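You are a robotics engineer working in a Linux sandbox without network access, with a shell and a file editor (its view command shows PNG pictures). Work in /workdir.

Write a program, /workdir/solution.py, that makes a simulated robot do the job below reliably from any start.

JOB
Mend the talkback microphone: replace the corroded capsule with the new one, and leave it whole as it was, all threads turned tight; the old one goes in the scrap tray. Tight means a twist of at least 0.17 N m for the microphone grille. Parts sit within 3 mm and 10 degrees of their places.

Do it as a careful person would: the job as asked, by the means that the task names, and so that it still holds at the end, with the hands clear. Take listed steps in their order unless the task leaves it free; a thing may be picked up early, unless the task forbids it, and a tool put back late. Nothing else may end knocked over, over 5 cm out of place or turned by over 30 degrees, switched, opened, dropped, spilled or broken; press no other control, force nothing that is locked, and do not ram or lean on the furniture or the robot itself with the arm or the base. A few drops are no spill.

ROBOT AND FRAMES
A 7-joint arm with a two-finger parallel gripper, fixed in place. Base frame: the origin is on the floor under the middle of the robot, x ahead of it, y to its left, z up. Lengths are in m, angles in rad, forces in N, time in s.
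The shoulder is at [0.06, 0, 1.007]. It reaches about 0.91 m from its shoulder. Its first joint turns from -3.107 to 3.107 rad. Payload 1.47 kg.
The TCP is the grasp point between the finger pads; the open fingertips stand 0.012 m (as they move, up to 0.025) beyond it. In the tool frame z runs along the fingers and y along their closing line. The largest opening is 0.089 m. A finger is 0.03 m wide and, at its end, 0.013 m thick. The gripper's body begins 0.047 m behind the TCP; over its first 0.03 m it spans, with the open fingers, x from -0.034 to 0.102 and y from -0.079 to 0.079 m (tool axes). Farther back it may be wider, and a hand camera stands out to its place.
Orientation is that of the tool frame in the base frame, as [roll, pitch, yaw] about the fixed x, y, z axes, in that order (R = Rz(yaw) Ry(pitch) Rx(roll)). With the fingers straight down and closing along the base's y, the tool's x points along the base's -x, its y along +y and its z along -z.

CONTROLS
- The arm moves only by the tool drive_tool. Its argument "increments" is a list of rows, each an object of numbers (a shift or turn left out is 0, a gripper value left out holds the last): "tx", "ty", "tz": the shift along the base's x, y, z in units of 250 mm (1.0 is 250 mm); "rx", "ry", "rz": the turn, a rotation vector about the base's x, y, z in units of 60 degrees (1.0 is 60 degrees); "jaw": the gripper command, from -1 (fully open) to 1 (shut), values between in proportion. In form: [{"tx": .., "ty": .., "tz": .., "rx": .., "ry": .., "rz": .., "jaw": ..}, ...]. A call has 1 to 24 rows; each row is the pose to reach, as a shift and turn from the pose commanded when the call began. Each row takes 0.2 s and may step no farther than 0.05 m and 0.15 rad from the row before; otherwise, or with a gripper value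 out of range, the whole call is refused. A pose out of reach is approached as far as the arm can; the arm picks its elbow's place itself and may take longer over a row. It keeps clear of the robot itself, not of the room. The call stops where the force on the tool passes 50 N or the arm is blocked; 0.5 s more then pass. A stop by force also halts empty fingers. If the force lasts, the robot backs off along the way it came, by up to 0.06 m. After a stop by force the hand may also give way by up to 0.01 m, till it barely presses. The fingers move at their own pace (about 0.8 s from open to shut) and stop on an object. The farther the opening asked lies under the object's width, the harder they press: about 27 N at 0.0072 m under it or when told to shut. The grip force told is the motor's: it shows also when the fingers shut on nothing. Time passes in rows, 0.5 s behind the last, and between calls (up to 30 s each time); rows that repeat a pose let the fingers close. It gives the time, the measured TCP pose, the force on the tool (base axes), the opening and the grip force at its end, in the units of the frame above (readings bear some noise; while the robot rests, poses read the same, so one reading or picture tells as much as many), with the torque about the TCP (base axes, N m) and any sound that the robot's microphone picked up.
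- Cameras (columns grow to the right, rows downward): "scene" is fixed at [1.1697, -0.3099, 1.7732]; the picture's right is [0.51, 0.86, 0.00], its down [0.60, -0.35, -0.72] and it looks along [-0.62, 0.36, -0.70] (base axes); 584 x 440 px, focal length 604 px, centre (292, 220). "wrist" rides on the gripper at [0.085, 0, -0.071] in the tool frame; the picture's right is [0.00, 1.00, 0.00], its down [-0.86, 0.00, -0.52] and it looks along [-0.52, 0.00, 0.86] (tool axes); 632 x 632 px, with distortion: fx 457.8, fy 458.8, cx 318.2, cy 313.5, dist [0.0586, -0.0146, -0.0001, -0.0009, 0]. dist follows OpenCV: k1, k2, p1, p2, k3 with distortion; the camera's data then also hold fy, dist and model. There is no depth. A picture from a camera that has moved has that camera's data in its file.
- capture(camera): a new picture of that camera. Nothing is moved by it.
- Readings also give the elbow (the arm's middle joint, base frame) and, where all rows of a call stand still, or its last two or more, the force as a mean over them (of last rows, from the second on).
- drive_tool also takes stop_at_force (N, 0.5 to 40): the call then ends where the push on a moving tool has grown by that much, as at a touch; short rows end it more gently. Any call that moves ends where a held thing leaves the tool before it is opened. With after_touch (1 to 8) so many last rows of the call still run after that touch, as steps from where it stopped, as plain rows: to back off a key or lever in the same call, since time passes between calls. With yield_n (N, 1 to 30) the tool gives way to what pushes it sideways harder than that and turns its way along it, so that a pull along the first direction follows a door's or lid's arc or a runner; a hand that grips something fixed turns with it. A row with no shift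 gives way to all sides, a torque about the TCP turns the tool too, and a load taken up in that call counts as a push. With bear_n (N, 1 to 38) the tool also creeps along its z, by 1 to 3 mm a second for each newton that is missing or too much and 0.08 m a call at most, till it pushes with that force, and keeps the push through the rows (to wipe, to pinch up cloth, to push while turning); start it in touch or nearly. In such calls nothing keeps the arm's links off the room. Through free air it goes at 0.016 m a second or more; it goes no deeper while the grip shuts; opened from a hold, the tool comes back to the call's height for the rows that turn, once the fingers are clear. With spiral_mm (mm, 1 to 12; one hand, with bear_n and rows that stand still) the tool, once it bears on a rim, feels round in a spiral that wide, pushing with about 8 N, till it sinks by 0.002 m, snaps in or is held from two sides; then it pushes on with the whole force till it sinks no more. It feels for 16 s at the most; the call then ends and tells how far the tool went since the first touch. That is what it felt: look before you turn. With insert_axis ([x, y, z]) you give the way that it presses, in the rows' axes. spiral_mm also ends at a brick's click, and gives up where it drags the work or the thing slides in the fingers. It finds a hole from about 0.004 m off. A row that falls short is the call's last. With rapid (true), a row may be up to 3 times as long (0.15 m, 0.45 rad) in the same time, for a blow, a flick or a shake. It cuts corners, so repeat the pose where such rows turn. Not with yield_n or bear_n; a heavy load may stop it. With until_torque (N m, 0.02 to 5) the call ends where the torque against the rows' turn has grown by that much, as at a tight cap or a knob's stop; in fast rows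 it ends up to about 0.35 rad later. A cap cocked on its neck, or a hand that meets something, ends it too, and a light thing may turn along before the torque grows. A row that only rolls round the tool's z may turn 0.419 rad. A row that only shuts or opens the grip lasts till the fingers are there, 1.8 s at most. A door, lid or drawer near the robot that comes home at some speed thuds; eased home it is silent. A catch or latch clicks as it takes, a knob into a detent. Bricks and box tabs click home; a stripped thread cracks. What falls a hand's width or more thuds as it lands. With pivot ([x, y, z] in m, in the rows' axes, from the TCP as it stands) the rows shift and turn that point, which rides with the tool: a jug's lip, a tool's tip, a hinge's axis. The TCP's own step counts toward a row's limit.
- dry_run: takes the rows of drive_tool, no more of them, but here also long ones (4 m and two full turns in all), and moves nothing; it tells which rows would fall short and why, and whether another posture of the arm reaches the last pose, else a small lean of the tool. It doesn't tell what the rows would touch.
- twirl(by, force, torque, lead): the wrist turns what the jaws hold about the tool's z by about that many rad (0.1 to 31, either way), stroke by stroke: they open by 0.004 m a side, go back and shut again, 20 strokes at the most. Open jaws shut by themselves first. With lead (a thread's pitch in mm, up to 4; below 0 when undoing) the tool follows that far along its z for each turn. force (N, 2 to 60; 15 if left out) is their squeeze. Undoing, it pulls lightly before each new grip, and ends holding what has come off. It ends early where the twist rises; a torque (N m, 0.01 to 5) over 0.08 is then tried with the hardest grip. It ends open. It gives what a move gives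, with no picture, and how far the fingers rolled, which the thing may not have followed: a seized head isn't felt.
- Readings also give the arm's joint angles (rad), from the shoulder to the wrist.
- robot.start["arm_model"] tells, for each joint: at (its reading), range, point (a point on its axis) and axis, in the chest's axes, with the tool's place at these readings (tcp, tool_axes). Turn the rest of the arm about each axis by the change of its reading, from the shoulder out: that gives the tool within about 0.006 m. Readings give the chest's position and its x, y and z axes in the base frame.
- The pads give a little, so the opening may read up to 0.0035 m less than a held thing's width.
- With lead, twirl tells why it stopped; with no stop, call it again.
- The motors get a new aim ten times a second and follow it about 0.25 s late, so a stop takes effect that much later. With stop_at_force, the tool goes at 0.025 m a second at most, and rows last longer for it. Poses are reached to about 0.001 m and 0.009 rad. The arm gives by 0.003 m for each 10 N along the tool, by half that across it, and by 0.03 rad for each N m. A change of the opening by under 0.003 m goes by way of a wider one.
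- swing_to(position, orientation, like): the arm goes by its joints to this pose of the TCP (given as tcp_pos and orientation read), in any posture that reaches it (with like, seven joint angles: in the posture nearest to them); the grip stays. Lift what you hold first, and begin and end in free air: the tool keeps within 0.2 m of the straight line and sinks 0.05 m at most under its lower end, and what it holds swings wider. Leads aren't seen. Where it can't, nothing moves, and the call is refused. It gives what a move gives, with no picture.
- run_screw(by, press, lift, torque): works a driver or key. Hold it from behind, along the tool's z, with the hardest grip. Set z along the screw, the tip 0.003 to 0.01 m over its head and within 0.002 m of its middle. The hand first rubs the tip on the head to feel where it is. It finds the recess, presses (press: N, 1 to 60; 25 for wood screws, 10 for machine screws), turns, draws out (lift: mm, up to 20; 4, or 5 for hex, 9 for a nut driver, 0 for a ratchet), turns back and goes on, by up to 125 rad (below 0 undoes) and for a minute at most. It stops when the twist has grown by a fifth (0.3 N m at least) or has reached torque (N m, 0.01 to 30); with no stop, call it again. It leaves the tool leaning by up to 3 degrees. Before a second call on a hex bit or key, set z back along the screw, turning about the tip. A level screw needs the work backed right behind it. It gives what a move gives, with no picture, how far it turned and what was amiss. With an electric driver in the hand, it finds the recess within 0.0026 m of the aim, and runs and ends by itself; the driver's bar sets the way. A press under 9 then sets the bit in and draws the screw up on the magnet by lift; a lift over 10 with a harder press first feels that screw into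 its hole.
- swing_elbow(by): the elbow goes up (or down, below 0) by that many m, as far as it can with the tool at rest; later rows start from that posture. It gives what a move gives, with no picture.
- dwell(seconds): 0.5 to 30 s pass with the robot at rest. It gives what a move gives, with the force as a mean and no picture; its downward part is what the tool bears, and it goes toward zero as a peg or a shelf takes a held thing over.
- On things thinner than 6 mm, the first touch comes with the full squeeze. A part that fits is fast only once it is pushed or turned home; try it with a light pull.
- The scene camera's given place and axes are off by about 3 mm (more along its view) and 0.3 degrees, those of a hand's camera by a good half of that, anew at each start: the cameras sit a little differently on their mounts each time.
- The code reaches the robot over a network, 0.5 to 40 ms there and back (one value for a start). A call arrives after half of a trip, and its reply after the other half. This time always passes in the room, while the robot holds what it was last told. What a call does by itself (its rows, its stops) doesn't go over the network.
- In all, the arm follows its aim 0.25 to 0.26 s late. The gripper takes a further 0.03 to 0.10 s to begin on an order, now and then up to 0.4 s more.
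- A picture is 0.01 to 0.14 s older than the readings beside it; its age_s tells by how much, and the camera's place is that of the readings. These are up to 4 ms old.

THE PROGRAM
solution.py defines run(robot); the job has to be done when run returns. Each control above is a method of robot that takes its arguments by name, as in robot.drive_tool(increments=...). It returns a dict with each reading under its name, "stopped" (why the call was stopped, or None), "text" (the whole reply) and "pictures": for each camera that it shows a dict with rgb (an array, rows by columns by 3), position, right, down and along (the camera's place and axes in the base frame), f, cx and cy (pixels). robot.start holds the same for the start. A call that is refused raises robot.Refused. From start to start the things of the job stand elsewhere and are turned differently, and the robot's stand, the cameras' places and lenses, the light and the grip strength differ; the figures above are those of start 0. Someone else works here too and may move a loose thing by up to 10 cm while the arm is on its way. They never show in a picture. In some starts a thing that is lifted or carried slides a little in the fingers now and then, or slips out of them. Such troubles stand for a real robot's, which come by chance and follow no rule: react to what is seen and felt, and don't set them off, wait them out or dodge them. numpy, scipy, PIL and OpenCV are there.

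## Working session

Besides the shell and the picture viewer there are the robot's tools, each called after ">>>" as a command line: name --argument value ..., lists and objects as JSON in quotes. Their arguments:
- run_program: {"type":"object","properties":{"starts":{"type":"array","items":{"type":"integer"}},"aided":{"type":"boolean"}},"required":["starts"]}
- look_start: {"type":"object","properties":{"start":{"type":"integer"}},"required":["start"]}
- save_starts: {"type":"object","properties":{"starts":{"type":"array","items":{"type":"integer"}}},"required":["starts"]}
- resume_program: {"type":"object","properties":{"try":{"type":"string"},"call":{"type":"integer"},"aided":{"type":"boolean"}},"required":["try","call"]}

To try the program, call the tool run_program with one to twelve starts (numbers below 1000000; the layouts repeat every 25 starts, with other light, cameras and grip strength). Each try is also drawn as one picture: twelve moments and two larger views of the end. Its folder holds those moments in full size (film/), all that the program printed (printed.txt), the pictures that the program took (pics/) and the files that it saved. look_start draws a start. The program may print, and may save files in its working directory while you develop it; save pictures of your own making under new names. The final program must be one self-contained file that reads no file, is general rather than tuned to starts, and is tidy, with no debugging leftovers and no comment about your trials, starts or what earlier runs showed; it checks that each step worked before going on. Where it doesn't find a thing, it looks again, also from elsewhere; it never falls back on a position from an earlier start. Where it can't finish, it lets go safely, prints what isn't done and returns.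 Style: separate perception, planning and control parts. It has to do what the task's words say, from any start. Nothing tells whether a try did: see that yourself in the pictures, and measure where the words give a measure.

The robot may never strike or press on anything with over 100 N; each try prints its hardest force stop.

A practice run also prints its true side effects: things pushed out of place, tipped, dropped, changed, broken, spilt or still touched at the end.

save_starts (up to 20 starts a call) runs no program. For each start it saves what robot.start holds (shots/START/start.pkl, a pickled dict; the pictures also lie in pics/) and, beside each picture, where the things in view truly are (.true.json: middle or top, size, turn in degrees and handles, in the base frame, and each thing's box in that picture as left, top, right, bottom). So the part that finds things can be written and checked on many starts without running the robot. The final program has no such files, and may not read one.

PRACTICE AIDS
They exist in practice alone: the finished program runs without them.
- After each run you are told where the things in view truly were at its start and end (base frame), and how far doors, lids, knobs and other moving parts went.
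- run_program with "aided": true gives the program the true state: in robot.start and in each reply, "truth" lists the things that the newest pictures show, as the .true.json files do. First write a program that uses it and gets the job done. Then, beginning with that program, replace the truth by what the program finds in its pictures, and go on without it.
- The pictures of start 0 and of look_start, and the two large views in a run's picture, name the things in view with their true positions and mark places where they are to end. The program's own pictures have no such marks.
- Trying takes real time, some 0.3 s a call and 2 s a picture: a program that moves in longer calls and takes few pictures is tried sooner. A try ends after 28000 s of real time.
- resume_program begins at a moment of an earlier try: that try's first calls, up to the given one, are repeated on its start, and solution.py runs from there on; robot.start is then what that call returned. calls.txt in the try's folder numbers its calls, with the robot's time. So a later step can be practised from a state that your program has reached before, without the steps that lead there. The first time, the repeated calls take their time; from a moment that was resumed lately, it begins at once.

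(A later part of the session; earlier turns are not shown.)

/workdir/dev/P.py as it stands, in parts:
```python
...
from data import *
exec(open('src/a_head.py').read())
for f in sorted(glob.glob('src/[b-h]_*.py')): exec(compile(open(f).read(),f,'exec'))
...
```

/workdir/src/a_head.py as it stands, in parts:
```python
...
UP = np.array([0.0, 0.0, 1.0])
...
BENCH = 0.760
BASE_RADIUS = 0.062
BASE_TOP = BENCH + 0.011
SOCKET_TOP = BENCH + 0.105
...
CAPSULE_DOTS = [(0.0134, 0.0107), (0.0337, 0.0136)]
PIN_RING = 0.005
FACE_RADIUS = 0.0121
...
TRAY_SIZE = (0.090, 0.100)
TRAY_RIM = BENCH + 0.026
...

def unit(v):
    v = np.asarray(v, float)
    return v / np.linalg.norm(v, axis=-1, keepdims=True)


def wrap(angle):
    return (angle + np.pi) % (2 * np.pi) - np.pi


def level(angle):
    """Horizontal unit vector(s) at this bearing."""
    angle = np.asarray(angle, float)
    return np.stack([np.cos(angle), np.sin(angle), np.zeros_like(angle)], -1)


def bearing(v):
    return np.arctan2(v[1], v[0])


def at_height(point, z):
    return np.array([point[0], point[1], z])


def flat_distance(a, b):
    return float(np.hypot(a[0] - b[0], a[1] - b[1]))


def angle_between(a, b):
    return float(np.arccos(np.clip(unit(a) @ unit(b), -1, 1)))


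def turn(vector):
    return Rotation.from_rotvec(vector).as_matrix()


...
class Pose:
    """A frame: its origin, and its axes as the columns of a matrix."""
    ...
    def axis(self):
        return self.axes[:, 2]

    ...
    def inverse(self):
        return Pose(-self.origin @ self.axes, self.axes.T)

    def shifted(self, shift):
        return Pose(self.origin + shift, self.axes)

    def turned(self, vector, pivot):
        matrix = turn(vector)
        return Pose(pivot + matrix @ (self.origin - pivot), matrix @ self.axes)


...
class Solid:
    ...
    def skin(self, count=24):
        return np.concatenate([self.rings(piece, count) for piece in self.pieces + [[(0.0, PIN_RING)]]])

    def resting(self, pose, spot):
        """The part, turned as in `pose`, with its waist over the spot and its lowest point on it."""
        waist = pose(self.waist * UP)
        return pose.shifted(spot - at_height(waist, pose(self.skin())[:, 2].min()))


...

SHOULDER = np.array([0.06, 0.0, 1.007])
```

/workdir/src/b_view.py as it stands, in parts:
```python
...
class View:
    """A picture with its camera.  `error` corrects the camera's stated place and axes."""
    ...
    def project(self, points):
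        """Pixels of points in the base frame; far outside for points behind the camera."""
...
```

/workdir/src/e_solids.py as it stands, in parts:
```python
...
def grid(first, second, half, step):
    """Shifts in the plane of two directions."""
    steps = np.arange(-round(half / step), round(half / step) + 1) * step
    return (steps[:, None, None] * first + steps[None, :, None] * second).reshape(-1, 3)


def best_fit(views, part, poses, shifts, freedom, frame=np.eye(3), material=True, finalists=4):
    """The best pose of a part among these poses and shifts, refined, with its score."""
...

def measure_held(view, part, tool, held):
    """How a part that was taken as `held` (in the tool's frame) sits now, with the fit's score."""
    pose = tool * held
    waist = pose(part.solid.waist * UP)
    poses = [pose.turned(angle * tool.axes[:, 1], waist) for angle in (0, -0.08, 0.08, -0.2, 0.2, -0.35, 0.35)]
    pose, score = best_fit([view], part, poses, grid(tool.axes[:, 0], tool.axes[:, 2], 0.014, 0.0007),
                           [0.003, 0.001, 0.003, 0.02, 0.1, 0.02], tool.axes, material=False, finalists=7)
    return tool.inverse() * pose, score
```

```bash
cd /workdir && python - <<'EOF'
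s=open('src/e_solids.py').read()
s=s[:s.index("def measure_held")]+'''def measure_held(view, part, tool, held):
    """How a part that last sat as `held` in the tool's frame sits now; None where that doesn't show."""
    pose = tool * held
    waist = pose(part.solid.waist * UP)
    freedom = [0.002, 0.0005, 0.002, 0.01, 0.03, 0.01]
    best, score = best_fit([view], part, [pose], np.zeros((1, 3)), freedom, tool.axes, material=False)
    for angle in (0, -0.1, 0.1, -0.25, 0.25):
        slid, rival = best_fit([view], part, [pose.turned(angle * tool.axes[:, 1], waist)],
                               grid(tool.axes[:, 0], tool.axes[:, 2], 0.014, 0.0007), freedom, tool.axes,
                               material=False)
        rival -= 0.05 + 0.5 * angle_between(slid.axis, pose.axis)
        if rival > score:
            best, score = slid, rival
    return tool.inverse() * best if score > 0.7 else None

'''
open('src/e_solids.py','w').write(s)
s=open('src/a_head.py').read()
s=s.replace("SHOULDER = np.array([0.06, 0.0, 1.007])\n","")
s=s.replace("PIN_RING =","""GRILLE_FOOT = BENCH + 0.094
THREAD_PITCH = 0.001
THREAD_TURNS = 3
PIN_LENGTH = 0.008
PIN_RING =""")
s=s.replace("\n\ndef unit(v):","""
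# The robot.
SHOULDER = np.array([0.06, 0.0, 1.007])
ARM_LENGTH = 0.649
WRIST_LENGTH = 0.247
WRIST_OFFSET = 0.076
FULL_OPENING = 0.089


def unit(v):""")
open('src/a_head.py','w').write(s)
EOF
cat > src/g_calib.py <<'EOF'

class Calibration:
    """Learns how the wrist camera really sits from landmarks of known height, seen from several sides."""
    SPREAD = np.array([0.002, 0.002, 0.003, 0.003, 0.003, 0.002])

    def __init__(self):
        self.error = np.zeros(6)
        self.sightings = []

    def learn(self, sightings, height, depth_doubt):
        """Take in sightings (view, measured point) of one landmark; returns its place."""
        number = 1 + max((sighting[0] for sighting in self.sightings), default=-1)
        for view, point in sightings:
            self.sightings.append((number, height, depth_doubt, view.stated_origin, view.stated_axes,
                                   view.axes @ (point - view.origin)))
        start = np.append(self.error / self.SPREAD, np.zeros(2 * number + 2))
        fit = least_squares(self._misses, start, loss='soft_l1').x
        self.error = fit[:6] * self.SPREAD
        return at_height(self._landmark(number, fit), height)

    def _landmark(self, number, unknowns):
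        origin, axes, local = next(sighting for sighting in self.sightings if sighting[0] == number)[3:]
        return (origin + local @ axes)[:2] + 0.001 * unknowns[6 + 2 * number:8 + 2 * number]

    def _misses(self, unknowns):
        error = unknowns[:6] * self.SPREAD
        misses = [unknowns[:6]]
        for number, height, depth_doubt, origin, axes, local in self.sightings:
            miss = origin + (error[:3] + turn(error[3:]) @ local) @ axes - at_height(self._landmark(number, unknowns), height)
            ray = unit(local @ axes)
            depth = miss @ ray
            misses += [(miss - depth * ray) / 0.0002, [depth / depth_doubt]]
        return np.concatenate(misses)

EOF
cat > src/i_plan.py <<'EOF'

# --------------------------------------------------------------------------
# Planning
# --------------------------------------------------------------------------

ROLL_MARGIN = 0.5
HEADINGS = np.radians(np.arange(0, 360, 10))


def hand_pose(point, heading, lean=0.0):
    """Fingers down, the camera looking along `heading`; a lean tips the fingers that way."""
    return Pose(np.array(point, float), turn(heading * UP) @ turn([0, -lean, 0]) @ np.diag([-1.0, 1.0, -1.0]))


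def heading_of(tool):
    return bearing(np.cross(tool.axes[:, 1], UP))


def lean_of(tool):
    return float(np.arctan2(tool.axis @ level(heading_of(tool)), -tool.axis[2]))


def outward(point):
    return bearing(point - SHOULDER)


def roll_of(tool):
    """The heading as seen from the arm, 0 to 2 pi; the last joint's stop lies at both ends."""
    return (heading_of(tool) - outward(tool([0, 0, -WRIST_LENGTH]))) % (2 * np.pi)


def reach_left(tool):
    wrist = tool([0, 0, -WRIST_LENGTH]) - SHOULDER
    along = wrist @ tool.axis
    across = np.linalg.norm(wrist - along * tool.axis)
    return ARM_LENGTH - np.hypot(along, across - WRIST_OFFSET)


def hand_boxes(opening):
    """Boxes (lowest and highest corner, in the tool's frame) that hold the hand; the fingers come first."""
    half = opening / 2
    tip = 0.025 - 0.013 * (opening / FULL_OPENING) ** 2
    return np.array([[[-0.015, half, -0.02], [0.015, half + 0.014, tip]],
                     [[-0.015, -half - 0.014, -0.02], [0.015, -half, tip]],
                     [[-0.018, half, -0.047], [0.018, half + 0.035, -0.015]],
                     [[-0.018, -half - 0.035, -0.047], [0.018, -half, -0.015]],
                     [[-0.034, -0.079, -0.077], [0.102, 0.079, -0.047]],
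                     [[-0.045, -0.06, -0.13], [0.115, 0.06, -0.077]],
                     [[-0.06, -0.06, -0.30], [0.06, 0.06, -0.13]]])


def corners_of(boxes):
    picks = np.array(list(itertools.product((0, 1), repeat=3)))
    return boxes[:, picks, np.arange(3)]


def finger_mask(view, tool, opening):
    """The pixels that the fingers cover."""
    mask = np.zeros(view.shade.shape, np.uint8)
    for corners in corners_of(hand_boxes(opening)[:4]):
        cv2.fillConvexPoly(mask, cv2.convexHull(view.project(tool(corners)).astype(np.int32)), 1)
    return cv2.dilate(mask, np.ones((15, 15))) > 0


def lattice(low, high, step=0.01):
    sides = [np.linspace(a, b, int(np.ceil((b - a) / step)) + 1) for a, b in zip(low, high)]
    return np.stack(np.meshgrid(*sides), -1).reshape(-1, 3)


def microphone_shape(foot, top):
    """Points on the microphone, which reaches up to `top` with whatever it carries."""
    spokes = level(np.arange(24) * np.pi / 12)
    rings = [(BASE_TOP, radius) for radius in (0.035, 0.05, BASE_RADIUS)]
    rings += [(z, 0.02) for z in np.arange(BASE_TOP, GRILLE_FOOT, 0.01)]
    rings += [(z, 0.026 if top > SOCKET_TOP + 0.04 else 0.015) for z in np.linspace(GRILLE_FOOT, top, 6)]
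    return np.concatenate([at_height(foot, z) + radius * spokes for z, radius in rings + [(top, 0.006)]])


def card_shape(card):
    """Points on the card and in the wedge of its struts."""
    points = lattice([0, -0.075, 0], [0.11, 0.075, 0.09])
    return card(points[np.abs(points[:, 2] - 0.09 * (1 - np.abs(points[:, 0] / 0.055 - 1))) < 0.008])


def overhang_shape(card):
    """Points that wall off the air over the rear of the bench, where a lamp hangs."""
    return card(lattice([0.16, -0.2, 0.28], [0.22, 0.5, 0.5], 0.03))


def tray_shape(tray):
    half = np.array([*TRAY_SIZE, 0]) / 2
    points = lattice(-half, half, 0.007)
    return tray(points[(np.abs(points[:, :2]) > half[:2] - 0.001).any(1)] + (TRAY_RIM - BENCH) * UP)


class Room:
    """What the hand has to keep off: the bench, and things given as points on their surfaces."""

    def __init__(self, shapes):
        self.points = np.concatenate([np.full((1, 3), 10.0), *shapes])

    def clearance(self, tool, opening, cargo=None):
        """The least gap round the hand and, if given, round the points that it carries."""
        boxes = hand_boxes(opening)
        if cargo is not None:
            boxes = np.concatenate([boxes, [[cargo.min(0), cargo.max(0)]]])
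        local = tool.inverse()(self.points)[:, None]
        gaps = np.maximum(np.maximum(boxes[:, 0] - local, local - boxes[:, 1]), 0)
        return np.sqrt((gaps ** 2).sum(2).min())

    def cost(self, tool, opening):
        """How awkward it is to have the hand here; infinite where it can't be."""
        reach, roll = reach_left(tool), roll_of(tool)
        if reach < 0.004 or not ROLL_MARGIN - 0.01 < roll < 2 * np.pi - ROLL_MARGIN + 0.01:
            return np.inf
        heights = tool(corners_of(hand_boxes(opening)))[..., 2].min(1) - BENCH
        gap = min(self.clearance(tool, opening), heights[4:].min())
        if gap < 0.004 or heights.min() < 0.002:
            return np.inf
        return 100 * max(0.02 - gap, 0) + 40 * max(0.03 - reach, 0) + abs(lean_of(tool))


def turning_cost(start, goal):
    return 0.05 * abs(roll_of(goal) - roll_of(start))


def grasps(part, room, opening):
    """(cost, tool pose) of the ways to take a part by its waist, the fingers closing square to its axis."""
    tilt = part.pose.tilt
    if tilt < 0.2:
        ways = itertools.product(HEADINGS, (0, -0.2, -0.4, -0.6))
    elif tilt > np.pi - 0.2:
        ways = itertools.product(HEADINGS, (0, -0.4, -0.8))
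    else:
        ways = itertools.product(bearing(part.pose.axis) + np.array([0, np.pi]), np.arange(-11, 6) / 10)
    fingers = corners_of(hand_boxes(part.solid.width)[:2])
    options = []
    for heading, lean in ways:
        tool = hand_pose(part.waist, heading, lean)
        tool = tool.shifted(-0.010 * tool.axis)
        floor = part.pose(part.solid.skin())[:, 2].min()
        tool = tool.shifted(max(floor + 0.004 - tool(fingers)[..., 2].min(), 0) * UP)
        options.append((room.cost(tool, opening) + 40 * max(0.01 - reach_left(tool.shifted(0.04 * UP)), 0), tool))
    return sorted((option for option in options if option[0] < np.inf), key=lambda option: option[0])


def placements(solid, held, spot, tilt):
    """Tool poses that rest a held part on the spot with its axis at this tilt."""
    slant = np.arctan2(-held.axis[0], -held.axis[2])
    for lean in {round(wrap(slant - tilt), 4), round(wrap(slant + tilt), 4)}:
        if abs(lean) < 1.15:
            for heading in HEADINGS:
                yield solid.resting(hand_pose(spot, heading, lean) * held, spot) * held.inverse()


def plan_transfer(part, room, opening, goals, start, shunned=()):
    """The cheapest grasp, and the tool pose in which the part is then at one of its goals; or None.

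    `goals(held)` yields (extra cost, tool pose) for a part that sits as `held` in the tool's frame.
    """
    best, least = None, np.inf
    for cost, grasp in grasps(part, room, opening):
        if cost >= least:
            break
        if any(angle_between(grasp.axes[:, 0], other.axes[:, 0]) < 0.3 for other in shunned):
            continue
        cost += turning_cost(start, grasp)
        for extra, goal in goals(grasp.inverse() * part.pose):
            total = cost + extra + turning_cost(grasp, goal)
            if total < least:
                total += room.cost(goal, opening)
                if total < least:
                    best, least = (grasp, goal), total
    return best


def plan_look(point, distance, room, opening, start, headings=HEADINGS):
    """A tool pose whose camera sees the point from `distance` before the fingers, or None."""
    options = []
    for heading, lean in itertools.product(headings, (0, -0.2, 0.2, -0.4, 0.4, -0.6)):
        tool = hand_pose(point, heading, lean)
        tool = tool.shifted(-distance * tool.axis)
        options.append((room.cost(tool, opening) + turning_cost(start, tool), tool))
    cost, tool = min(options, key=lambda option: option[0])
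    return tool if cost < np.inf else None


def plan_overview(point, start):
    """A high pose, short of the point, from which the camera sees the bench round it."""
    away = outward(point)
    place = at_height(SHOULDER, BENCH + 0.34) + np.clip(flat_distance(point, SHOULDER) - 0.1, 0.33, 0.52) * level(away)
    return hand_pose(place, away + (ROLL_MARGIN if roll_of(start) < np.pi else -ROLL_MARGIN))


def rest_spots(bench, things, microphone, count=12):
    """Bare places on the bench for a loose part: near the microphone, far from edges and other things."""
    cells = (slice(None, None, 3),) * 2
    points, room, inland = bench.plan.points[cells], bench.room[cells], bench.inland[cells]
    way = np.linalg.norm(points - microphone, axis=2)
    crowd = np.min([np.linalg.norm((points - thing)[..., :2], axis=2) for thing in things] + [way], 0)
    stretch = np.linalg.norm((points - SHOULDER)[..., :2], axis=2)
    cost = (way + 3 * np.maximum(0.045 - room, 0) + 1.5 * np.maximum(0.12 - inland, 0)
            + 3 * np.maximum(0.105 - crowd, 0) + 3 * np.maximum(stretch - 0.66, 0))
    cost[(room < 0.028) | (crowd < 0.075) | (way < 0.095) | (stretch > 0.71) | (stretch < 0.33)] = np.inf
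    spots = []
    while len(spots) < count and cost.min() < np.inf:
        best = np.unravel_index(cost.argmin(), cost.shape)
        spots.append((10 * cost[best], points[best]))
        cost[np.linalg.norm(points - points[best], axis=2) < 0.03] = np.inf
    return spots


def glide(start, goal, spin, step):
    """Poses from start to goal, a row apart, on an arc round the shoulder; the heading changes by `spin`."""
    rest = Rotation.from_matrix((turn(spin * UP) @ start.axes).T @ goal.axes).as_rotvec()
    sweep = wrap(outward(goal.origin) - outward(start.origin))
    radii = [flat_distance(pose.origin, SHOULDER) for pose in (start, goal)]
    length = np.linalg.norm([sweep * max(radii), radii[1] - radii[0], goal.origin[2] - start.origin[2]])
    count = max(1, int(np.ceil(max(length / step, np.hypot(abs(spin) + abs(rest[2]), np.hypot(*rest[:2])) / 0.12))))
    poses = []
    for t in np.arange(1, count + 1) / count:
        place = SHOULDER + (radii[0] + t * (radii[1] - radii[0])) * level(outward(start.origin) + t * sweep)
        poses.append(Pose(at_height(place, start.origin[2] + t * (goal.origin[2] - start.origin[2])),
                          turn(t * spin * UP) @ start.axes @ turn(t * rest)))
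    return poses


def plan_route(start, roll, goal, room, opening, cargo, step):
    """Up, across and down to the goal, no higher than it takes to clear things.  `roll` is the start's."""
    wrists = [outward(pose([0, 0, -WRIST_LENGTH])) for pose in (start, goal)]
    spin = roll_of(goal) - roll + wrap(wrists[1] - wrists[0])
    floor = corners_of(hand_boxes(opening)).reshape(-1, 3)
    if cargo is not None:
        floor = np.concatenate([floor, cargo])
    ends = min(room.clearance(pose, opening, cargo) for pose in (start, goal))
    near = flat_distance(start.origin, goal.origin) < 0.02 and abs(spin) < 0.2
    best, least = None, np.inf
    for rise, inward in itertools.product(np.arange(0, 0.2, 0.01), (0, 0.05, 0.1)):
        height = max(start.origin[2], goal.origin[2]) + rise
        first, second = (Pose(at_height(pose.origin - inward * level(outward(pose.origin)), height), pose.axes)
                         for pose in (start, goal))
        across = glide(first, second, spin, step)
        route = glide(start, first, 0, step) + across + glide(second, goal, 0, step)
        gap = min(room.clearance(pose, opening, cargo) for pose in across)
        low = min(pose(floor)[:, 2].min() for pose in across) - BENCH
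        faults = (max(min(0.012, ends if near else 1) - gap, 0) + (0 if near else max(0.035 - low, 0))
                  + max(min(0.004, ends) - min(room.clearance(pose, opening, cargo) for pose in route), 0)
                  + max(min(0.003, reach_left(start)) - min(reach_left(pose) for pose in route), 0))
        if faults < 1e-4:
            return route
        if faults < least:
            best, least = route, faults
    return best if least < 0.008 else None

EOF
cat > src/j_control.py <<'EOF'

# --------------------------------------------------------------------------
# Control
# --------------------------------------------------------------------------

class Trouble(Exception):
    """A step didn't work as it should."""


class Dropped(Trouble):
    """The held part has left the fingers."""


def row(shift=(0, 0, 0), vector=(0, 0, 0)):
    values = [*(np.asarray(shift) / 0.25), *(np.asarray(vector) / (np.pi / 3))]
    return dict(zip(('tx', 'ty', 'tz', 'rx', 'ry', 'rz'), map(float, values)))


def rows_through(start, poses):
    return [row(pose.origin - start.origin, Rotation.from_matrix(pose.axes @ start.axes.T).as_rotvec())
            for pose in poses]


class Arm:
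    """Moves, grips and feels."""

    def __init__(self, robot):
        self.robot = robot
        self.reading = robot.start
        self.carrying = False
        self.heard = ''

    @property
    def tool(self):
        return Pose(np.array(self.reading['tcp_pos'], float),
                    Rotation.from_euler('xyz', self.reading['orientation']).as_matrix())

    @property
    def opening(self):
        return self.reading['gripper_width']

    @property
    def roll(self):
        """The tool's roll, on that side of the last joint's stop where the joint really is."""
        by_joint = np.pi - self.reading['joint angles'][6]
        return by_joint + wrap(roll_of(self.tool) - by_joint)

    def call(self, control, **arguments):
        """Run a control; returns why it stopped early, if it did."""
        try:
            self.reading = getattr(self.robot, control)(**arguments)
        except self.robot.Refused as refusal:
            raise Trouble(f'a move was refused: {refusal}')
        self.heard += ' ' + str(self.reading.get('heard', ''))
        stopped = self.reading['stopped']
        if self.carrying and (self.opening < 0.012 or 'left the tool' in (stopped or '')):
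            self.carrying = False
            raise Dropped('the part slipped out of the fingers')
        return stopped

    def drive(self, rows, **options):
        return self.call('drive_tool', increments=rows, **options)

    def follow(self, poses, **options):
        """Go through these poses; returns why the arm stopped on the way, if it did."""
        start = self.tool
        for first in range(0, len(poses), 22):
            leg = poses[first:first + 22]
            stopped = self.drive(rows_through(start, leg), **options)
            if stopped:
                return stopped
            start = leg[-1]
        return None

    def settle(self, goal, point=np.zeros(3), within=0.0006):
        """Work the tool to the goal till `point` (in the tool's frame) is sideways within that of its place."""
        for _ in range(10):
            tool = self.tool
            miss = goal(point) - tool(point)
            vector = Rotation.from_matrix(goal.axes @ tool.axes.T).as_rotvec()
            if np.hypot(*miss[:2]) < within and abs(miss[2]) < 0.0012 and np.linalg.norm(vector) < 0.012:
                return
            if np.linalg.norm(miss) > 0.003 or np.linalg.norm(vector) > 0.03:
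                stopped = self.follow(glide(tool, goal, 0, 0.01))
            else:
                stopped = self.drive([row(0.6 * (goal.origin - tool.origin), 0.6 * vector)])
            if stopped:
                raise Trouble(f'the arm was stopped: {stopped}')
        if np.linalg.norm(goal(point) - self.tool(point)) > 0.004:
            raise Trouble('the arm does not get to its place')

    def feel(self, shift, force, step):
        """Shift the tool till it meets this force; tells whether it did."""
        count = max(1, int(np.ceil(np.linalg.norm(shift) / step)))
        tool = self.tool
        return bool(self.follow([tool.shifted(shift * k / count) for k in range(1, count + 1)], stop_at_force=force))

    def open_to(self, width):
        self.carrying = False
        self.drive([{'jaw': float(np.clip(1 - 2 * width / FULL_OPENING, -1, 1))}])

    def shut_on(self, width):
        """Shut the fingers; tells whether they hold something of this width."""
        self.drive([{'jaw': 1.0}])
        return width - 0.006 < self.opening < width + 0.004

    def wait_still(self):
        for _ in range(6):
            before = self.tool
            self.call('dwell', seconds=0.5)
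            probe = [0.085, 0, 0.1]
            if np.linalg.norm(self.tool(probe) - before(probe)) < 0.0003:
                return

    def wrench(self, count=4):
        """The mean force and torque on the resting tool."""
        samples = []
        for _ in range(count):
            self.call('dwell', seconds=0.5)
            samples.append([self.reading['force'], self.reading['wrist_torque']])
        return np.mean(samples, 0)

    def twist(self, angle, press, step, **options):
        """Turn about the vertical (positive: anticlockwise from above), pressing down with that force."""
        if press:
            options['bear_n'] = press
        count = int(np.ceil(abs(angle) / step))
        for first in range(0, count, 24):
            stopped = self.drive([row(vector=angle * k / count * UP) for k in range(1, min(24, count - first) + 1)],
                                 **options)
            if stopped:
                return stopped
        return None

    def press(self, force, **options):
        return self.drive([row()] * 3, bear_n=force, **options)


class Eyes:
    """Takes pictures.  The wrist camera's place is reckoned from the tool's, so that both agree."""

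    def __init__(self, robot, arm):
        self.robot, self.arm = robot, arm
        self.mount = arm.tool.inverse()(robot.start['pictures']['wrist']['position'])
        self.calibration = Calibration()

    def scene(self):
        return View(self.robot.capture(camera='scene')['pictures']['scene'])

    def wrist(self):
        self.arm.wait_still()
        picture = self.robot.capture(camera='wrist')['pictures']['wrist']
        return View(dict(picture, position=self.arm.tool(self.mount)), self.calibration.error)

EOF
```

```text
(no output)
```

```bash
cd /workdir; ls -la . src dev; wc -l src/*; cat src/a_head.py src/b_view.py
```

```text
.:
total 40
drwxr-xr-x  8 agent agent 4096 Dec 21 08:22 .
drwxr-xr-x 22 root  root  4096 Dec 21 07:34 ..
drwxr-xr-x  2 agent agent 4096 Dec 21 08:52 dev
drwxr-xr-x  2 agent agent 4096 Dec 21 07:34 pics
drwxr-xr-x 25 agent agent 4096 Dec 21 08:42 runs
drwxr-xr-x 42 agent agent 4096 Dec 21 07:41 shots
-rw-r--r--  1 agent agent 4873 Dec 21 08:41 solution.py
drwxr-xr-x  2 agent agent 4096 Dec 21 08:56 src
drwxr-xr-x  3 agent agent 4096 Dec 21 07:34 start0

dev:
total 18040
drwxr-xr-x 2 agent agent    4096 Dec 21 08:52 .
drwxr-xr-x 8 agent agent    4096 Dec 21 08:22 ..
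-rw-r--r-- 1 agent agent     536 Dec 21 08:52 P.py
-rw-r--r-- 1 agent agent    9073 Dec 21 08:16 aided_v1.py
-rw-r--r-- 1 agent agent    3043 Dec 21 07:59 base.py
-rw-r--r-- 1 agent agent    2511 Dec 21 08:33 cal.pkl
-rw-r--r-- 1 agent agent     490 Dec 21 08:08 cam.py
-rw-r--r-- 1 agent agent     986 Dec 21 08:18 col.py
-rw-r--r-- 1 agent agent    1430 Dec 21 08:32 data.py
-rw-r--r-- 1 agent agent 1649313 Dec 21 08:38 s.png
-rw-r--r-- 1 agent agent 3773706 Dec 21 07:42 scene0.png
-rw-r--r-- 1 agent agent 3587506 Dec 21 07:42 scene1.png
-rw-r--r-- 1 agent agent 3757243 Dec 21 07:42 scene2.png
-rw-r--r-- 1 agent agent     626 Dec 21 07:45 sheet.py
-rw-r--r-- 1 agent agent     984 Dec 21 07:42 survey.py
-rw-r--r-- 1 agent agent    2547 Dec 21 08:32 t_ba.py
-rw-r--r-- 1 agent agent     778 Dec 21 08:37 t_card.py
-rw-r--r-- 1 agent agent    1396 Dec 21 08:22 t_coarse.py
-rw-r--r-- 1 agent agent    1673 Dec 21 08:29 t_dim.py
-rw-r--r-- 1 agent agent    1254 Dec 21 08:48 t_find.py
-rw-r--r-- 1 agent agent    1181 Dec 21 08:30 t_grille.py
-rw-r--r-- 1 agent agent    1319 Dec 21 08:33 t_grille2.py
-rw-r--r-- 1 agent agent     835 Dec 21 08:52 t_held.py
-rw-r--r-- 1 agent agent    1019 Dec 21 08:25 t_marks.py
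-rw-r--r-- 1 agent agent     382 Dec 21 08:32 t_mount.py
-rw-r--r-- 1 agent agent    1336 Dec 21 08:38 t_survey.py
-rw-r--r-- 1 agent agent     341 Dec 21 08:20 v1.py
-rw-r--r-- 1 agent agent     995 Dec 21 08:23 v2.py
-rw-r--r-- 1 agent agent    1473 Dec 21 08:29 v3.py
-rw-r--r-- 1 agent agent     582 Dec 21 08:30 v4.py
-rw-r--r-- 1 agent agent 5576176 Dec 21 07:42 wrists.png

src:
total 80
drwxr-xr-x 2 agent agent  4096 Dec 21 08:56 .
drwxr-xr-x 8 agent agent  4096 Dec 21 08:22 ..
-rw-r--r-- 1 agent agent  4678 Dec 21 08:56 a_head.py
-rw-r--r-- 1 agent agent  4778 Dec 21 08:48 b_view.py
-rw-r--r-- 1 agent agent  5020 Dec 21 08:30 c_edges.py
-rw-r--r-- 1 agent agent  6006 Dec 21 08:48 d_marks.py
-rw-r--r-- 1 agent agent  7962 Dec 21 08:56 e_solids.py
-rw-r--r-- 1 agent agent  5696 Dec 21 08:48 f_survey.py
-rw-r--r-- 1 agent agent  1710 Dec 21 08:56 g_calib.py
-rw-r--r-- 1 agent agent 12048 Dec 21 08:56 i_plan.py
-rw-r--r-- 1 agent agent  6035 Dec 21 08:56 j_control.py
  154 src/a_head.py
  108 src/b_view.py
  108 src/c_edges.py
  121 src/d_marks.py
  164 src/e_solids.py
   97 src/f_survey.py
   34 src/g_calib.py
  254 src/i_plan.py
  154 src/j_control.py
 1194 total
"""Replace the capsule of the talkback microphone.

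The file has four parts: perception (pictures to poses), planning (poses to
hand placements and routes), control (moves, grips and their checks) and the
job, which strings them together.  Lengths are in metres, angles in radians.
"""
import itertools
from dataclasses import dataclass
from functools import cached_property

import cv2
import numpy as np
from scipy import ndimage
from scipy.optimize import least_squares, minimize
from scipy.spatial.transform import Rotation

UP = np.array([0.0, 0.0, 1.0])

# The bench and the parts.  Heights on a part count from its own foot.
BENCH = 0.760
BASE_RADIUS = 0.062
BASE_TOP = BENCH + 0.011
SOCKET_TOP = BENCH + 0.105
NECK_RADIUS = 0.015
SOCKET_HOLES = np.array([[0.0045, 0, 0], [-0.002, 0.0045, 0], [-0.002, -0.0045, 0]])
SOCKET_HOLE_RADIUS = 0.0021
SOCKET_DOT = np.array([0.01255, 0, 0])
DOT_RADIUS = 0.0017
CAPSULE_LENGTH = 0.041
CAPSULE_DOTS = [(0.0134, 0.0107), (0.0337, 0.0136)]
GRILLE_FOOT = BENCH + 0.094
THREAD_PITCH = 0.001
THREAD_TURNS = 3
PIN_LENGTH = 0.008
PIN_RING = 0.005
FACE_RADIUS = 0.0121
FACE_RING = 0.00724
FACE_HOLE_RADIUS = 0.002
TRAY_SIZE = (0.090, 0.100)
TRAY_RIM = BENCH + 0.026
TRAY_FLOOR = BENCH + 0.004
CARD_CORNERS = np.array([[0, -0.075, 0.003], [0, 0.075, 0.003], [0.054, 0.075, 0.087], [0.054, -0.075, 0.087]])

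# The robot.
SHOULDER = np.array([0.06, 0.0, 1.007])
ARM_LENGTH = 0.649
WRIST_LENGTH = 0.247
WRIST_OFFSET = 0.076
FULL_OPENING = 0.089


def unit(v):
    v = np.asarray(v, float)
    return v / np.linalg.norm(v, axis=-1, keepdims=True)


def wrap(angle):
    return (angle + np.pi) % (2 * np.pi) - np.pi


def level(angle):
    """Horizontal unit vector(s) at this bearing."""
    angle = np.asarray(angle, float)
    return np.stack([np.cos(angle), np.sin(angle), np.zeros_like(angle)], -1)


def bearing(v):
    return np.arctan2(v[1], v[0])


def at_height(point, z):
    return np.array([point[0], point[1], z])


def flat_distance(a, b):
    return float(np.hypot(a[0] - b[0], a[1] - b[1]))


def angle_between(a, b):
    return float(np.arccos(np.clip(unit(a) @ unit(b), -1, 1)))


def turn(vector):
    return Rotation.from_rotvec(vector).as_matrix()


@dataclass
class Pose:
    """A frame: its origin, and its axes as the columns of a matrix."""
    origin: np.ndarray
    axes: np.ndarray

    @staticmethod
    def along(origin, axis=UP, mark=0.0):
        """A frame whose z is `axis`; standing upright, its x has the bearing `mark`."""
        swing = np.cross(UP, axis)
        swing = unit(swing) if np.linalg.norm(swing) > 1e-9 else level(0.0)
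        return Pose(np.array(origin, float), turn(swing * angle_between(UP, axis)) @ turn(mark * UP))

    @property
    def axis(self):
        return self.axes[:, 2]

    @property
    def tilt(self):
        return angle_between(self.axis, UP)

    def __call__(self, local):
        return self.origin + np.asarray(local) @ self.axes.T

    def __mul__(self, other):
        return Pose(self(other.origin), self.axes @ other.axes)

    def inverse(self):
        return Pose(-self.origin @ self.axes, self.axes.T)

    def shifted(self, shift):
        return Pose(self.origin + shift, self.axes)

    def turned(self, vector, pivot):
        matrix = turn(vector)
        return Pose(pivot + matrix @ (self.origin - pivot), matrix @ self.axes)


@dataclass
class Solid:
    """A turned part, as convex pieces that are lists of (height, radius)."""
    pieces: list
    waist: float
    width: float
    lying_tilt: float

    def rings(self, piece, count):
        spokes = level(np.arange(count) * 2 * np.pi / count)
        return np.concatenate([z * UP + radius * spokes for z, radius in piece])

    def skin(self, count=24):
        return np.concatenate([self.rings(piece, count) for piece in self.pieces + [[(0.0, PIN_RING)]]])

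    def resting(self, pose, spot):
        """The part, turned as in `pose`, with its waist over the spot and its lowest point on it."""
        waist = pose(self.waist * UP)
        return pose.shifted(spot - at_height(waist, pose(self.skin())[:, 2].min()))


GRILLE = Solid([[(0.0003, 0.0191), (0.011, 0.0195)],
                [(0.011, 0.0197), (0.0155, 0.0225), (0.021, 0.0245), (0.0285, 0.0256), (0.0352, 0.0256)]
                + [(0.0354 + 0.0251 * np.sin(a), 0.0251 * np.cos(a)) for a in np.radians([15, 30, 45, 60, 75, 89])]],
               waist=0.032, width=0.0512, lying_tilt=np.radians(90))
GRILLE_RIM = (0.0352, 0.025)
CAPSULE = Solid([[(0.008, 0.0105), (0.0245, 0.0105)],
                 [(0.0245, 0.0135), (0.0395, 0.0135), (0.041, 0.0125)]],
                waist=0.032, width=0.027, lying_tilt=np.radians(80))


# --------------------------------------------------------------------------
# Perception
# --------------------------------------------------------------------------

class View:
    """A picture with its camera.  `error` corrects the camera's stated place and axes."""

    def __init__(self, picture, error=np.zeros(6)):
        self.rgb = np.asarray(picture['rgb'], np.float32)
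        self.stated_origin = np.array(picture['position'], float)
        self.stated_axes = Rotation.from_matrix(
            np.array([picture['right'], picture['down'], picture['along']], float)).as_matrix()
        self.focal = np.array([picture['f'], picture.get('fy', picture['f'])], float)
        self.centre = np.array([picture['cx'], picture['cy']], float)
        self.dist = np.array(picture.get('dist', np.zeros(5)), float)
        self.shade = np.log(self.rgb.mean(2) + 12)
        self.correct(error)

    def correct(self, error):
        self.origin = self.stated_origin + error[:3] @ self.stated_axes
        self.axes = Rotation.from_rotvec(error[3:]).as_matrix().T @ self.stated_axes

    @cached_property
    def slope(self):
        return np.dstack(np.gradient(blur(self.shade, 1.2))[::-1])

    @cached_property
    def hues(self):
        """Log ratios of red to green and of green to blue."""
        red, green, blue = np.moveaxis(blur(self.rgb, 0.7) + 10, 2, 0)
        return np.log(red / green), np.log(green / blue)

    def pixels_for(self, length, point):
        """How large this length shows at that point."""
        return self.focal[0] * length / np.linalg.norm(point - self.origin)

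    def project(self, points):
        """Pixels of points in the base frame; far outside for points behind the camera."""
        q = (np.asarray(points) - self.origin) @ self.axes.T
        depth = np.maximum(q[..., 2], 1e-3)
        x, y = np.clip(q[..., 0] / depth, -1.5, 1.5), np.clip(q[..., 1] / depth, -1.5, 1.5)
        k1, k2, p1, p2, k3 = self.dist
        r2 = x * x + y * y
        scale = 1 + r2 * (k1 + r2 * (k2 + r2 * k3))
        bent = np.stack([x * scale + 2 * p1 * x * y + p2 * (r2 + 2 * x * x),
                         y * scale + p1 * (r2 + 2 * y * y) + 2 * p2 * x * y], -1)
        return bent * self.focal + self.centre

    def rays(self, pixels):
        bent = (np.asarray(pixels, float) - self.centre) / self.focal
        flat = cv2.undistortPoints(bent.reshape(-1, 1, 2), np.eye(3), self.dist).reshape(bent.shape)
        return unit(np.concatenate([flat, np.ones_like(flat[..., :1])], -1) @ self.axes)

    def on_level(self, pixels, z):
        """Where the rays through these pixels meet the horizontal plane at z."""
        rays = self.rays(pixels)
        return self.origin + rays * ((z - self.origin[2]) / np.minimum(rays[..., 2:], -1e-3))

    def holds(self, pixels, margin=2):
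        size = np.array(self.shade.shape[::-1])
        return ((pixels >= margin) & (pixels < size - 1 - margin)).all(-1)

    def sample(self, image, pixels):
        """Values of a picture-sized array at these pixels."""
        pixels = np.asarray(pixels, np.float32)
        flat = pixels.reshape(-1, 2)
        rows = -(-len(flat) // 1024)
        table = np.zeros((rows * 1024, 2), np.float32)
        table[:len(flat)] = flat
        values = cv2.remap(image, table.reshape(rows, 1024, 2), None, cv2.INTER_LINEAR,
                           borderMode=cv2.BORDER_REPLICATE)
        return values.reshape(rows * 1024, -1)[:len(flat)].reshape(pixels.shape[:-1] + image.shape[2:])


class Plan:
    """A square of a horizontal plane, ruled into cells, as one view shows it."""

    def __init__(self, view, centre, half, cell):
        self.view, self.cell = view, cell
        steps = np.arange(-round(half / cell), round(half / cell) + 1) * cell
        self.corner = np.asarray(centre, float) + [steps[0], steps[0], 0]
        xs, ys = np.meshgrid(steps, steps)
        self.points = np.asarray(centre, float) + np.stack([xs, ys, np.zeros_like(xs)], -1)
        self.pixels = view.project(self.points)
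        self.seen = view.holds(self.pixels)

    def of(self, image):
        return self.view.sample(image, self.pixels)

    def point(self, column, row):
        return self.corner + [column * self.cell, row * self.cell, 0]


def blur(image, sigma):
    return cv2.GaussianBlur(np.asarray(image, np.float32), (0, 0), sigma)


def ramp(value, low, high):
    return np.clip((value - low) / (high - low), 0, 1).astype(np.float32)


def peaks(score, spacing, count):
    """(column, row, value) of the best local maxima."""
    rows, columns = np.nonzero(score == ndimage.maximum_filter(score, spacing))
    order = np.argsort(-score[rows, columns])[:count]
    return [(columns[i], rows[i], float(score[rows[i], columns[i]])) for i in order]
```

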